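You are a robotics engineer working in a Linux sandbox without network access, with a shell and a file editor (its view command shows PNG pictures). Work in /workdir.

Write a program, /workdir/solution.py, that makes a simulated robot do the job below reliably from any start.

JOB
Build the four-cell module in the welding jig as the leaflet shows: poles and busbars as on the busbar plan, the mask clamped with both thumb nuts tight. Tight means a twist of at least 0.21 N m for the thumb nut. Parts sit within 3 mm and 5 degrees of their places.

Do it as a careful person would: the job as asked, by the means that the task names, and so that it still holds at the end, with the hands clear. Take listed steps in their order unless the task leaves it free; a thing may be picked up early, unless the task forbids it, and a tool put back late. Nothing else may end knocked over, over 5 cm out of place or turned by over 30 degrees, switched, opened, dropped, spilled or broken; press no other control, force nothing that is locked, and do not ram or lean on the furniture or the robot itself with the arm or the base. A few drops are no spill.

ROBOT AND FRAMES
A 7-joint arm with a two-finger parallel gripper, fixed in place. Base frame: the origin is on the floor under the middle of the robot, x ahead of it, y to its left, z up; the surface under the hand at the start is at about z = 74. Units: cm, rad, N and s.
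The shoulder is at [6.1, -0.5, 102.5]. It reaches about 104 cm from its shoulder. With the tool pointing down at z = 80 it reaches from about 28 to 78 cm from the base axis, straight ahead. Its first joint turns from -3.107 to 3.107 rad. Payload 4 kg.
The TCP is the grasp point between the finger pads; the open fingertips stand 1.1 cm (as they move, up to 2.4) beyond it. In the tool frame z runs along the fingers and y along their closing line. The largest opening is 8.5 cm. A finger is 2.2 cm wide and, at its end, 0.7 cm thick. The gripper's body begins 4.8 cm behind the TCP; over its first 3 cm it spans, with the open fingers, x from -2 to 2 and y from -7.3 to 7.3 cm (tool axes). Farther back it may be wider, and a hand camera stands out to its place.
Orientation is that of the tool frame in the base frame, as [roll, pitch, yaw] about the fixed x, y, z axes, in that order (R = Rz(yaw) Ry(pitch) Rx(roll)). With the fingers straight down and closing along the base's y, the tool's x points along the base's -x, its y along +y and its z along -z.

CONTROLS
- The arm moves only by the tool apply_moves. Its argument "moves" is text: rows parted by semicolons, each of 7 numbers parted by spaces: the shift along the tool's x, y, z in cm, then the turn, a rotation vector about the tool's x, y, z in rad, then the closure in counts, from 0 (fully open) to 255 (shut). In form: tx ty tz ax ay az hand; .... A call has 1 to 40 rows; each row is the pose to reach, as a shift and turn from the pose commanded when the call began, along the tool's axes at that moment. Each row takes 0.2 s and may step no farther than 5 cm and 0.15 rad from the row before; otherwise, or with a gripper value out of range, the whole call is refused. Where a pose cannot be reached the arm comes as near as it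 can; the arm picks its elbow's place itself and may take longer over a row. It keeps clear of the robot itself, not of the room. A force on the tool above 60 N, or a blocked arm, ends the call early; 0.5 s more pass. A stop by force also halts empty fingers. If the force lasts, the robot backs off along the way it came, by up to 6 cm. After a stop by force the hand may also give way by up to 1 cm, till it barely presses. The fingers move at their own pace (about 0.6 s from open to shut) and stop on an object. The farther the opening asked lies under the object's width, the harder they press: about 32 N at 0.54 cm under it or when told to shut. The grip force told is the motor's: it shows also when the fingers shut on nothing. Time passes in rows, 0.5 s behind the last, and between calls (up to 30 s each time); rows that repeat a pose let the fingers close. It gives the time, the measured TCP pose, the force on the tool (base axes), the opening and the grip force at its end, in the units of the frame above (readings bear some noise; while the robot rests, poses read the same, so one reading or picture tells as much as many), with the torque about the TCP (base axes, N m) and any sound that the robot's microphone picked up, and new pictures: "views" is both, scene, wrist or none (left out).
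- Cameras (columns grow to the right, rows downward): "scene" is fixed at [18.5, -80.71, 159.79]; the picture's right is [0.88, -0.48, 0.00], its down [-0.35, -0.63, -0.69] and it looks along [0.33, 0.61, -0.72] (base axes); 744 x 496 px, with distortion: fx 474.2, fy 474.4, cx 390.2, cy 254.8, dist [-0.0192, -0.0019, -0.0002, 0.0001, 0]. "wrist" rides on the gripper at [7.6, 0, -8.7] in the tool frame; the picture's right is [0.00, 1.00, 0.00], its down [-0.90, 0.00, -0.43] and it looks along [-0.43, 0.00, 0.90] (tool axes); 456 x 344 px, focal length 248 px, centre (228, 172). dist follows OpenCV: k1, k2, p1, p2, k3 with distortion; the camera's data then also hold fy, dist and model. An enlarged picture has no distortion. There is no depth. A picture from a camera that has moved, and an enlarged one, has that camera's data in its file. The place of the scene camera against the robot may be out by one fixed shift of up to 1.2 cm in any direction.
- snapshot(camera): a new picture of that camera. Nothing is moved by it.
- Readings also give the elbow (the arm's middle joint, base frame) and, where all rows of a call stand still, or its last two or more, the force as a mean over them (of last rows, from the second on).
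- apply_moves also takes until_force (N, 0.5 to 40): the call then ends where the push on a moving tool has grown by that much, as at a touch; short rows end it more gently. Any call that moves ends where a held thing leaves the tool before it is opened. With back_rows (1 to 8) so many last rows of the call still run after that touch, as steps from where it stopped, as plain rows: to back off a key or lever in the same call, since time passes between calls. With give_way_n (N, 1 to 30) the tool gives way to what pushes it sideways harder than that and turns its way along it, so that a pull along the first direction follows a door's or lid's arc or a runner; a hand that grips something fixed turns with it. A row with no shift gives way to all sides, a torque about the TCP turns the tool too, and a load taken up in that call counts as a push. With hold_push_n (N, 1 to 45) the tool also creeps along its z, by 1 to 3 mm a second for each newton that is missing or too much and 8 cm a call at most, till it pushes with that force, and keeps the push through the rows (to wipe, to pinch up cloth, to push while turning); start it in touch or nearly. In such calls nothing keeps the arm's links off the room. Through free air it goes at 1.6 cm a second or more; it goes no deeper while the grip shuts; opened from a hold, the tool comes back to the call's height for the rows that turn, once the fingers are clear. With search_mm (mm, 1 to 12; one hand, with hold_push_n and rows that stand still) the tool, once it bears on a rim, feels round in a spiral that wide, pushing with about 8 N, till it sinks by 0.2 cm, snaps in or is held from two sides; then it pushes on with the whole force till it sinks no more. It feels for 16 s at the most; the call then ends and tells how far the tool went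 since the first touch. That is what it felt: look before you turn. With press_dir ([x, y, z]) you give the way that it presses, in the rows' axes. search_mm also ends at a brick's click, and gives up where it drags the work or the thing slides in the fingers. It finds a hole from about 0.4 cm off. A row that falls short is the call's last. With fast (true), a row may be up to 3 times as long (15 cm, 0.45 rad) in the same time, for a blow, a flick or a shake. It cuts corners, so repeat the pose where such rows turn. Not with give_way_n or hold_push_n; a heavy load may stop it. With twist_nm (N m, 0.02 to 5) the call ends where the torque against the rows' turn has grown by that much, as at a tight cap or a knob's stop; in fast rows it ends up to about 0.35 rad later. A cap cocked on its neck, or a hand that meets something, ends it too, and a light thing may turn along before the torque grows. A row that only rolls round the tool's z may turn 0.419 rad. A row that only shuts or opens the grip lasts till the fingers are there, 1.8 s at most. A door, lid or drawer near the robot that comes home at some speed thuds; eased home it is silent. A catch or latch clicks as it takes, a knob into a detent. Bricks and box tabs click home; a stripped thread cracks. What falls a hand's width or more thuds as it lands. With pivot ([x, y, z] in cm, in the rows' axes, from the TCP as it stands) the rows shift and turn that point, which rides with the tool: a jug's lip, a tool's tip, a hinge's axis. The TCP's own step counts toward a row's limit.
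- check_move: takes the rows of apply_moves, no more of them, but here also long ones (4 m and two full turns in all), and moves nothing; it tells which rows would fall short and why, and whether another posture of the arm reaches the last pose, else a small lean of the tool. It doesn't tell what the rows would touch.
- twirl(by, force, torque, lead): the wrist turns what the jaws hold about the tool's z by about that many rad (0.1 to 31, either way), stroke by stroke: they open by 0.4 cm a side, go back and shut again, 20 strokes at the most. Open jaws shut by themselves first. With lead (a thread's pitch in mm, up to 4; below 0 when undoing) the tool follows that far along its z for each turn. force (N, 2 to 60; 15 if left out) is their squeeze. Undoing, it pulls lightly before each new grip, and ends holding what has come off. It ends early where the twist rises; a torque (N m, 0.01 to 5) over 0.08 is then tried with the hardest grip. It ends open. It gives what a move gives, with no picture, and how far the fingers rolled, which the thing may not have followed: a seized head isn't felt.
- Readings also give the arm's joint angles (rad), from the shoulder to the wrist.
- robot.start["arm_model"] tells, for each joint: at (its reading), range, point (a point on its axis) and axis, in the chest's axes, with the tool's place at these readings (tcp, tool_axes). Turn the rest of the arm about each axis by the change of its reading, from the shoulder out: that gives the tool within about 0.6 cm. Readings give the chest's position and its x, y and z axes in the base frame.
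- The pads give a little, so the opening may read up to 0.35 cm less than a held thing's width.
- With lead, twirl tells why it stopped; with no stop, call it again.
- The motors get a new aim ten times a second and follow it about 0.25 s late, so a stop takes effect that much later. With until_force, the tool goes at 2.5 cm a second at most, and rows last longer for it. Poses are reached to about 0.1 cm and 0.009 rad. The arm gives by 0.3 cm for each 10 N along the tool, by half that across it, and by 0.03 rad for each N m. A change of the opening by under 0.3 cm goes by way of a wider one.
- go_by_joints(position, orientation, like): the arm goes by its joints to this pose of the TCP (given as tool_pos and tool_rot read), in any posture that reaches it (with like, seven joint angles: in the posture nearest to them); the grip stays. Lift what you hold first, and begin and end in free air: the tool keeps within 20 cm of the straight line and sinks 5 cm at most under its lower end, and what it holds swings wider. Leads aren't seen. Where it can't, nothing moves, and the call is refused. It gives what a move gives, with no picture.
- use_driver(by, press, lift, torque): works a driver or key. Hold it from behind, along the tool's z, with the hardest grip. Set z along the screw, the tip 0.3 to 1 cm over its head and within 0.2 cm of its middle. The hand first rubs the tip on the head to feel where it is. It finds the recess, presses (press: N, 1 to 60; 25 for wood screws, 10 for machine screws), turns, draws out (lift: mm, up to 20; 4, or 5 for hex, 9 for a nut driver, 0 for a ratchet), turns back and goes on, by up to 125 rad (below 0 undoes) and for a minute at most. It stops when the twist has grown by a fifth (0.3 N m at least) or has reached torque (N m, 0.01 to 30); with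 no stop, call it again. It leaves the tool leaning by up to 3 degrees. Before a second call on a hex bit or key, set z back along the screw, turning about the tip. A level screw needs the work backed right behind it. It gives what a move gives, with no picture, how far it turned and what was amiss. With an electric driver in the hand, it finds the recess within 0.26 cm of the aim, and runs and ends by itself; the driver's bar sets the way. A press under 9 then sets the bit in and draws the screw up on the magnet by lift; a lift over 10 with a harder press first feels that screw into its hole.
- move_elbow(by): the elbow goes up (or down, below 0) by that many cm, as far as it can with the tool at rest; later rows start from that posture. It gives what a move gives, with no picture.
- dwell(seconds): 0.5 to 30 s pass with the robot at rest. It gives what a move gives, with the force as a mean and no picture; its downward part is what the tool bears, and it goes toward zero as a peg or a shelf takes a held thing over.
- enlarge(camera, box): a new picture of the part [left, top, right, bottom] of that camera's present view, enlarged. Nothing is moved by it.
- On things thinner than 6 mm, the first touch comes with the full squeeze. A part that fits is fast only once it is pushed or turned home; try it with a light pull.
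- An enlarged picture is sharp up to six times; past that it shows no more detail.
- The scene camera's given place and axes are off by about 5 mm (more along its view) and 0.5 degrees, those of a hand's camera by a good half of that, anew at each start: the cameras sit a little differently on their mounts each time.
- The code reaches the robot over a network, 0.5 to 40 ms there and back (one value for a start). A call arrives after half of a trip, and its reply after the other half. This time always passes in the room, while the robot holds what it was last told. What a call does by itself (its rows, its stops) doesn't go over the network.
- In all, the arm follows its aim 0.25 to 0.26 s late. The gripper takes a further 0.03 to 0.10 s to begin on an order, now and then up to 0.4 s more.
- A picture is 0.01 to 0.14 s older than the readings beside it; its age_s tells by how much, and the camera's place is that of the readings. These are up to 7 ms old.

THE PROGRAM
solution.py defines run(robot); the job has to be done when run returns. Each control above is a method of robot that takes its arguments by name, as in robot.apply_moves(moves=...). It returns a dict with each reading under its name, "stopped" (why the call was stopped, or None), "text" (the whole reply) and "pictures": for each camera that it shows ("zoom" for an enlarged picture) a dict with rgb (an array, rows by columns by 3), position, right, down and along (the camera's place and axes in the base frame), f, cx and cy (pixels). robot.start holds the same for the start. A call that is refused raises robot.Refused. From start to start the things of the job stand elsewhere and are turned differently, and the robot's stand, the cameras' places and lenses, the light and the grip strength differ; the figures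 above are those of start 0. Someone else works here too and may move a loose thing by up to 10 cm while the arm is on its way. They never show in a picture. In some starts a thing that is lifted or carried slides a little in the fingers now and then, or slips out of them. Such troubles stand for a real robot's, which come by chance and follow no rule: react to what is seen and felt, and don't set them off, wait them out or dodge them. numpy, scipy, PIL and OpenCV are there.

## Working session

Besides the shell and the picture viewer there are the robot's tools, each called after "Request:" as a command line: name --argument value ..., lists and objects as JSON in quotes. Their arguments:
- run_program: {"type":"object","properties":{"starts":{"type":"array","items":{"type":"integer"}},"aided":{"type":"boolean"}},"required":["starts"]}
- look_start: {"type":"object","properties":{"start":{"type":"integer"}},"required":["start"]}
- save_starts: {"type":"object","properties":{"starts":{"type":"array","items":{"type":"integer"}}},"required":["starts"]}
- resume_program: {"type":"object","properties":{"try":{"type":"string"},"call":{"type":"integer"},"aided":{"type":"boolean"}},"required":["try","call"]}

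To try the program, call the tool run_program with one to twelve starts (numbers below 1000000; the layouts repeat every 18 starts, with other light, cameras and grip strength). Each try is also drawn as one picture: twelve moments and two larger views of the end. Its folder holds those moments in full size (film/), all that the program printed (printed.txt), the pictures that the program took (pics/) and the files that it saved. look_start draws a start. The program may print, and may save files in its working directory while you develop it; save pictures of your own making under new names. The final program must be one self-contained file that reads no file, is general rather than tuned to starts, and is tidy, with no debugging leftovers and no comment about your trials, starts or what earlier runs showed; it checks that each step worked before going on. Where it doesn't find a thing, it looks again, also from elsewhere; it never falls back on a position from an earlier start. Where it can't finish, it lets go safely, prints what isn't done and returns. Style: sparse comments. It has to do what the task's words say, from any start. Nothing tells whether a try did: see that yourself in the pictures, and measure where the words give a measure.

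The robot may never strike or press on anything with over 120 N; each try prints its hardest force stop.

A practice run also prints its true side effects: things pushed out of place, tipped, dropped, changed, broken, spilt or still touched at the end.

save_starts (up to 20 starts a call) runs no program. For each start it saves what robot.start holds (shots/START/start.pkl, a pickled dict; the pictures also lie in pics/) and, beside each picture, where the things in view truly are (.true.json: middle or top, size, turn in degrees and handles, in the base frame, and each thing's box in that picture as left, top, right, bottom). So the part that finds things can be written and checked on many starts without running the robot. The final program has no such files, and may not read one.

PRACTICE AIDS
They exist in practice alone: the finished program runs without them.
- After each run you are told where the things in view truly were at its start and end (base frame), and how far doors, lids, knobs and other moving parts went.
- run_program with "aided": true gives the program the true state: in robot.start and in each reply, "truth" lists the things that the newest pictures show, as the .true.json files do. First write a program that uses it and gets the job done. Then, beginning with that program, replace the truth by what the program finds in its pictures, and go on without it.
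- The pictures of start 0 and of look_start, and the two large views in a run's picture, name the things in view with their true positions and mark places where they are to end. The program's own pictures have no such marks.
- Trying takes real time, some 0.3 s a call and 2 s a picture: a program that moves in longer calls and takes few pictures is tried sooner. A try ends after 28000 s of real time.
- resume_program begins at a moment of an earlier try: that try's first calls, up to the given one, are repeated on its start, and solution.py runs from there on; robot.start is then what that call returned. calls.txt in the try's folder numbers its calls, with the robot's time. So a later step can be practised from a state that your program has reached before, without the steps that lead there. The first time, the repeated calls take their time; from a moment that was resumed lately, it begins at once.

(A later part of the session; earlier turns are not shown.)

```bash
cd /workdir/dev; wc -l *.py; cat j_job.py
```

```text
   111 a_base.py
   166 b_arm.py
   343 c_vision.py
   238 d_shapes.py
   386 e_find.py
     2 ed.py
    38 explib.py
   137 f_bench.py
    18 fake.py
    22 find_all.py
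   232 g_move.py
   309 h_plan.py
   198 i_handle.py
   363 j_job.py
    12 mont.py
    18 plan_all.py
    15 reg.py
    28 resume.py
   122 tools.py
    16 truth.py
    10 v.py
    47 x_data.py
    21 x_data2.py
    12 x_data3.py
   118 x_dev.py
  2982 total


# ---------------------------------------------------------------- the job

# Heights above its seat at which a part enters something narrow.
GATES = {PLATE: (WALL_TOP,), SEPARATOR: (WALL_TOP,), CELL: (STACK_TOP, 9.8, WALL_TOP), COVER: (1.0, 0.4),
         LINK: (0.6,), RED_BAR: (0.6,), BLACK_BAR: (0.6,), MASK: (2.1, 0.45), NUT: (0.5,)}
NUDGES = [(0, 0), (0, 0), (0, 1), (0, -1), (1, 0), (-1, 0), (0, 2), (0, -2)]
QUARTER = rot(PI / 2 * EZ)
MASK_SEAT = BOSS_TOP + 0.15
PITCH, THREAD_START = 0.125, 0.95
SNUG, TIGHT = 0.07, 0.32
PATIENCE = 12

# The module in the order of the leaflet, in the jig's frame: x to the back, y to the left.
STEPS = (
    [(PLATE, pose([0, y, 0], QUARTER)) for y in PLATE_SEATS]
    + [(SEPARATOR, pose([0, y, 0], QUARTER)) for y in SLOT_SEATS]
    + [(CELL, pose([0, y, 0], QUARTER.T if k % 2 else QUARTER)) for k, y in enumerate(CELL_SEATS)]
    + [(COVER, pose([0, 0, STACK_TOP], QUARTER))]
    + [(LINK, pose([x * POLE_ROW, y, BOSS_TOP], QUARTER)) for x, y in zip((1, -1, 1), SLOT_SEATS)]
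    + [(shape, pose([-POLE_ROW, y, BOSS_TOP], QUARTER)) for shape, y in ((RED_BAR, 5.92), (BLACK_BAR, -5.92))]
    + [(MASK, pose([0, 0, MASK_SEAT], QUARTER))]
    + [(NUT, pose([0, y, MASK_SEAT + 1.9])) for y in POST_SEATS]
)


class Builder(Handler):
    """Fits the parts one after the other."""

    mask_down = clamped = False

    def seats(self, shape, seat):
        """The poses that count as the seat."""
        seat = self.bench.jig.T @ seat
        if shape is NUT:
            return [seat @ pose(rotation=rot(angle * EZ)) for angle in np.arange(0, 2 * PI, PI / 6)]
        return [seat] if shape is CELL else [seat, seat @ HALF_TURN]

    def sits(self, body, seats):
        apart = body.middle - apply(seats[0], body.shape.middle)
        if body.shape is NUT:
            return np.linalg.norm(apart[:2]) < 0.3 and -0.4 < apart[2] < THREAD_START + 0.25 and body.T[2, 2] > 0.98
        leeway = [0.28, 0.28, 0.45 if body.shape in BUSBARS else 0.28]
        return np.linalg.norm(apart / leeway) < 1 and min(gap(body.T, seat)[1] for seat in seats) < 0.07

    def choose(self, shape, seats):
        """The part of this shape to be fitted next: one that is in the way, or else the handiest."""
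        bench = self.bench
        if not any(body.shape is shape for body in bench.loose):
            self.hunt(shape)
        bodies = [body for body in bench.loose if body.shape is shape]
        bodies.sort(key=lambda body: np.linalg.norm(body.middle - self.arm.shoulder) - 50 * body.T[2, 2]
                    - 200 * (clearance(shape, body.T, [bench.jig] + bench.mounted)[0] < 1))
        if not bodies:
            raise Trouble("no %s is in sight" % shape.name)
        for body in bodies:
            if self.grippable(body, seats):
                return body
        if not (self.setbacks and self.make_way(bodies[0], seats)) and self.setbacks % 3 == 2:
            bench.forget(bodies[0])
            raise Trouble("what seemed a %s cannot be gripped" % shape.name)
        return bodies[0]

    def make_way(self, body, seats):
        """Moves aside a part that keeps the fingers from the body, if there is one."""
        loose = self.bench.loose
        for other in [other for other in loose if other is not body and clearance(body.shape, body.T, [other], 9)[0] < 9]:
            loose.remove(other)
            hinders = self.grippable(body, seats)
            loose.append(other)
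            if hinders and self.grippable(other, []):
                self.set_down(self.take(other, [])[0])
                return True
        return False

    def fetch(self, shape, seats):
        """Ends with such a part in the grip that it is fitted in; returns its seat."""
        body = self.choose(shape, seats)
        for _ in range(5):
            goal, final = self.take(body, seats)
            if final:
                return goal
            self.set_down(goal)
            body = self.bench.loose[-1]
        raise Trouble("the %s could not be set upright" % shape.name, body.middle)

    def height(self, seat):
        return (self.arm.measured() @ self.held.T)[2, 3] - seat[2, 3]

    def line_up(self, goal):
        """Brings the held part to a pose close by, checking in pictures."""
        corners = np.array([self.held.shape.low, self.held.shape.high * [1, 1, 0]])
        T = goal @ inv(self.held.T)
        for _ in range(2):
            self.go([T], 0.8)
            view = self.measure_hold()
            if np.abs(apply(view.tool @ self.held.T, corners) - apply(goal, corners))[:, :2].max() < 0.09:
                break
            T = goal @ inv(self.held.T) @ blend(np.eye(4), inv(view.tool) @ self.arm.aim, 0.4)
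        else:
            self.go([T], 0.8)

    def hover(self, seat):
        """Carries the part to just above its seat."""
        held = self.held
        self.travel(shifted(seat, (GATES[held.shape][0] + 3.5) * EZ) @ inv(held.T), low=True)
        self.measure_hold(True)
        T = seat @ inv(held.T)
        if not self.arm.allows(T) or self.room(T[None], held.width)[0] < -0.35 or lean(T) > 0.1 and held.shape is NUT:
            raise Trouble("the %s sits askew in the fingers" % held.shape.name)

    def lower(self, seat, firmness):
        """Lowers the part, slowly where it is narrow, till something bears it."""
        for gate in GATES[self.held.shape] + (0,):
            for level, speed, force in ((gate + 0.35, 0.5, 9), (gate - 0.45, 0.12, 5)):
                drop = self.height(seat) - level
                if drop > 0.2 and not self.go([shifted(self.arm.aim, -drop * EZ)], speed, until_force=force * firmness):
                    return

    def give_way(self):
        """Moves with a push from the side, if there is one."""
        push = self.arm.rest() * [1, 1, 0]
        if np.linalg.norm(push) < 1.2:
            return False
        give = 0.015 + 0.0003 * np.sum(self.held.T[:3, 3] ** 2)
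        self.go([shifted(self.arm.aim, 0.3 * EZ + unit(push) * min(give * np.linalg.norm(push), 0.2))], 0.3)
        return True

    def insert(self, seat):
        shape = self.held.shape
        level, stops = GATES[shape][0] + 0.4, []
        for attempt, nudge in enumerate(NUDGES):
            self.line_up(shifted(seat, np.r_[0.12 * np.array(nudge), level]))
            for _ in range(4):
                self.lower(seat, 1 + 0.15 * attempt)
                if self.height(seat) > 0.15:
                    self.measure_hold()
                level = self.height(seat) + 0.5
                if level < 0.7:
                    return
                if not self.give_way():
                    # Twice at one height past the last narrow place is the seat: the part has slid in the fingers.
                    stops.append(self.arm.aim[2, 3])
                    past = level < GATES[shape][-1] - 1.5 or shape in BUSBARS and level < 0.85
                    if past and np.ptp(stops[-2:]) < 0.15 < len(stops) - 1:
                        return
                    break
            self.go([shifted(self.arm.aim, (level - self.height(seat)) * EZ)], 0.5)
        self.go([shifted(self.arm.aim, (GATES[shape][0] + 1 - level) * EZ)], 0.6)
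        raise Trouble("the %s does not go in" % shape.name, seat[:3, 3])

    def feel_stud(self, seat):
        """Makes sure that the stud is in the held nut, which then cannot be moved sideways."""
        arm = self.arm
        for _ in range(2):
            T = shifted(arm.aim, 0.08 * EZ)
            free = self.go([T, shifted(T, 0.4 * T[:3, 1])], 0.08, until_force=3.5)
            self.go([T], 0.2)
            if not free:
                self.held.T = self.held.anchor = inv(T) @ seat
                return
            if arm.send([T] * 3, hold_push_n=6, search_mm=6):
                break
        self.go([shifted(arm.aim, 1.5 * EZ)], 0.4)
        raise Trouble("the thumb nut does not find its stud")

    def best_fit(self, body, views, favour):
        """The body as the views show it, at its seat or near it; a pose that counts as seated is favoured so much."""
        scene = self.bench.scene(body)
        tries = [Body(body.shape, T) for T in [body.seat] + [shifted(body.T, rise * EZ) for rise in (0, 0.35, 0.7)]]
        fit(tries[:1], views, scene, (0.25, 0.15, 0.1), np.array([0.1, 0.1, 0.02, 0.01, 0.01, 0.02]))
        for other in tries[1:]:
            fit([other], views, scene, (0.4, 0.2, 0.1), np.array([0.3, 0.3, 0.3, 0.1, 0.1, 0.1]))
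        return max(tries, key=lambda other: other.score + favour * self.sits(other, [body.seat]))

    def inspect(self, body):
        """Checks from two sides that the body sits in its seat, and that others of its kind are still in theirs."""
        bench, arm, shape = self.bench, self.arm, body.shape
        top = apply(body.seat, (shape.high[2] - 1) * EZ)
        arm.rest()
        near = np.linalg.norm(arm.aim[:3, 3] - top) < 9 and lean(arm.aim) < 1
        views = [self.picture(top, min(shape.radius, 9) + 0.6)] if near else []
        middle, spin = np.r_[bench.jig.T[:2, 3], top[2]], np.clip(arm.present_spin(), -2.2, 2.2)
        stations = [(spin - np.copysign(2.2, spin), (0, 0)), (spin, (0, 0))][:2 - len(views)]
        views += self.look_round((middle + top) / 2, 23, stations, [(middle, 9.5)])
        seen = self.best_fit(body, views, 0.1)
        if seen.score < max(0.52 - 0.06 * self.setbacks, 0.3):
            raise Trouble("the %s is not seen in its seat" % shape.name, top)
        if not self.sits(seen, [body.seat]):
            body.T = seen.T
            raise Trouble("the %s is not down in its seat" % shape.name, top if self.setbacks else None)
        if shape is CELL and redness(seen.T @ HALF_TURN, views) > redness(seen.T, views) + 0.15:
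            body.T = seen.T @ HALF_TURN
            raise Trouble("the cell's poles are the wrong way round")
        kin = [other for other in bench.mounted if other.shape is shape or {other.shape, shape} <= set(BUSBARS)]
        bench.mount(body)
        for other in kin:
            seen = self.best_fit(other, views, 0.15)
            if seen.evidence > 10 and (seen.score < 0.35 or not self.sits(seen, [other.seat])):
                bench.mounted.remove(other)
                bench.loose.append(other)
                raise Trouble("a fitted %s has left its seat" % other.shape.name, other.middle)

    def reach_for(self, nut):
        """Puts the open fingers round a nut that is on its stud."""
        arm = self.arm
        position = nut.middle - NUT.middle + fitting_grips(NUT)[0].T[:3, 3]
        T = pose(position, axes(-EZ, arm.aim[:3, 1]))
        if gap(arm.aim, T)[0] < 0.25 and arm.width > 3.5:
            return
        arm.set_opening(4.4)
        if np.linalg.norm((arm.aim[:3, 3] - position)[:2]) > 0.6:
            self.go([backed(arm.aim, 3)], 0.8)
            T = arm.with_spin(position, -EZ, 0)
            self.travel(backed(T, 3))
        if not self.go([T], 0.5, until_force=8) and gap(arm.aim, T)[0] > 0.4:
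            self.go([backed(arm.aim, 3)], 1.0)
            raise Trouble("the fingers met something beside the thumb nut", nut.middle)

    def nut_gap(self, nut, seat):
        """Measures how far the nut between the open fingers stands above the mask."""
        self.arm.rest()
        view = self.picture(nut.middle, 2.8)
        tries = [Body(NUT, pose([*seat[:2, 3], nut.middle[2] - NUT.middle[2] - drop])) for drop in (0, 0.3, 0.6, -0.3)]
        for body in tries:
            fit([body], [view], self.bench.scene(nut), (0.3, 0.15, 0.1), np.array([0.03, 0.03, 0.5, 0.02, 0.02, 1e-3]))
        best = max(tries, key=lambda body: body.score)
        if best.score < 0.45 or not self.sits(best, [seat]):
            self.go([backed(self.arm.aim, 4)], 0.8)
            raise Trouble("the thumb nut is not seen on its stud", nut.middle)
        nut.T, nut.score = pose([*seat[:2, 3], best.T[2, 3]]), best.score
        return nut.T[2, 3] - seat[2, 3]

    def run_down(self, nut, seat):
        """Screws the nut down till it is just short of the mask, which one nut alone would tip."""
        height = start = self.nut_gap(nut, seat)
        for count in range(7):
            if height < 0.34:
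                return
            if count >= 2 and height > start - 0.15:
                break
            self.reach_for(nut)
            turn, snug = self.arm.twirl(min((height - 0.22) / PITCH * 2 * PI, 15.7), SNUG, PITCH)
            nut.T[2, 3] -= turn / (2 * PI) * PITCH / 2
            height = self.nut_gap(nut, seat)
            if snug and height < 0.5:
                return
            if snug:
                self.arm.twirl(-3, TIGHT, PITCH)
        self.go([backed(self.arm.aim, 4)], 0.8)
        nut.caught = height < THREAD_START - 0.25
        raise Trouble("the thumb nut does not run down its stud", nut.middle)

    def tighten(self, torque):
        """Turns the nut between the fingers till the torque is met; returns how far that was."""
        total = 0
        for _ in range(4):
            turn, met = self.arm.twirl(15.7, torque, PITCH)
            total += turn
            if met:
                return total
        self.go([backed(self.arm.aim, 4)], 0.8)
        raise Trouble("a thumb nut does not get tight")

    def clamp(self):
        """Brings the mask down level, then tightens the nuts by turns till neither gives any more."""
        nuts = self.bench.mounted[-2:]
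        if not self.mask_down:
            self.reach_for(nuts[1])
            self.tighten(SNUG)
            self.arm.twirl(-4, TIGHT, PITCH)
            self.mask_down = True
        turns = []
        for nut in nuts * 4:
            nut.T[2, 3] = nut.seat[2, 3] + 0.1 * (len(turns) < 2)
            self.reach_for(nut)
            turns.append(self.tighten(TIGHT))
            self.clamped = len(turns) > 2 and max(turns[-2:]) < 1.5
            if self.clamped:
                break
        self.go([backed(self.arm.aim, 3)], 0.8)
        if not self.clamped:
            raise Trouble("the thumb nuts keep giving")

    def pending(self):
        """The numbers of the steps that are still to be done."""
        return sorted(set(range(len(STEPS))) - {body.step for body in self.bench.mounted})

    def do_step(self, step):
        bench, (shape, seat) = self.bench, STEPS[step]
        seats = self.seats(shape, seat)
        there = [body for body in bench.loose if body.shape is shape and self.sits(body, seats)]
        if there and getattr(there[0], "caught", True):
            body = there[0]
            seat = min(seats, key=lambda seat: gap(seat, body.T)[1])
            if shape is NUT:
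                self.reach_for(body)
        else:
            seat = self.fetch(shape, seats)
            self.hover(seat)
            goal = shifted(seat, THREAD_START * EZ * (shape is NUT))
            self.insert(goal)
            if shape is NUT:
                self.feel_stud(goal)
            body = self.let_go(0 if shape is NUT else 4)
            bench.loose.append(body)
        body.step, body.seat = step, seat
        if shape is NUT:
            self.run_down(body, seat)
            bench.mount(body)
        else:
            self.inspect(body)

    def recover(self, trouble):
        if self.held is not None:
            self.put_aside()
        if trouble.place is not None:
            self.look_again(trouble.place)
            if self.bench.lacking(STOCK) and self.setbacks == 1:
                self.search_table()

    def build(self):
        surveyed, trouble = False, None
        while not self.clamped and self.setbacks < PATIENCE:
            try:
                if trouble is not None:
                    self.recover(trouble)
                if not surveyed:
                    self.take_stock()
                    surveyed = True
                elif self.pending():
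                    self.do_step(self.pending()[0])
                else:
                    self.clamp()
                self.setbacks, self.leads, trouble = 0, None, None
            except Trouble as setback:
                print("Setback: %s." % setback)
                self.setbacks, trouble = self.setbacks + 1, setback

    def withdraw(self):
        """Puts down whatever is held and takes the hand clear."""
        for _ in range(3):
            try:
                if self.held is not None:
                    self.put_aside()
                up = self.way_up(self.arm.aim, self.arm.width) or [self.arm.aim]
                self.go(up + [backed(up[-1], 5)] * self.arm.reaches(backed(up[-1], 5)))
                return
            except Trouble as setback:
                print("Setback: %s." % setback)


def run(robot):
    builder = Builder(robot)
    builder.build()
    builder.withdraw()
    if builder.clamped:
        print("The module is built and both thumb nuts are tight.")
    else:
        left = collections.Counter(STEPS[step][0].name for step in builder.pending())
        print("Not done:", ", ".join(["fitting %d x %s" % (count, name) for name, count in left.items()]
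                                     + ["tightening the thumb nuts"]))
```

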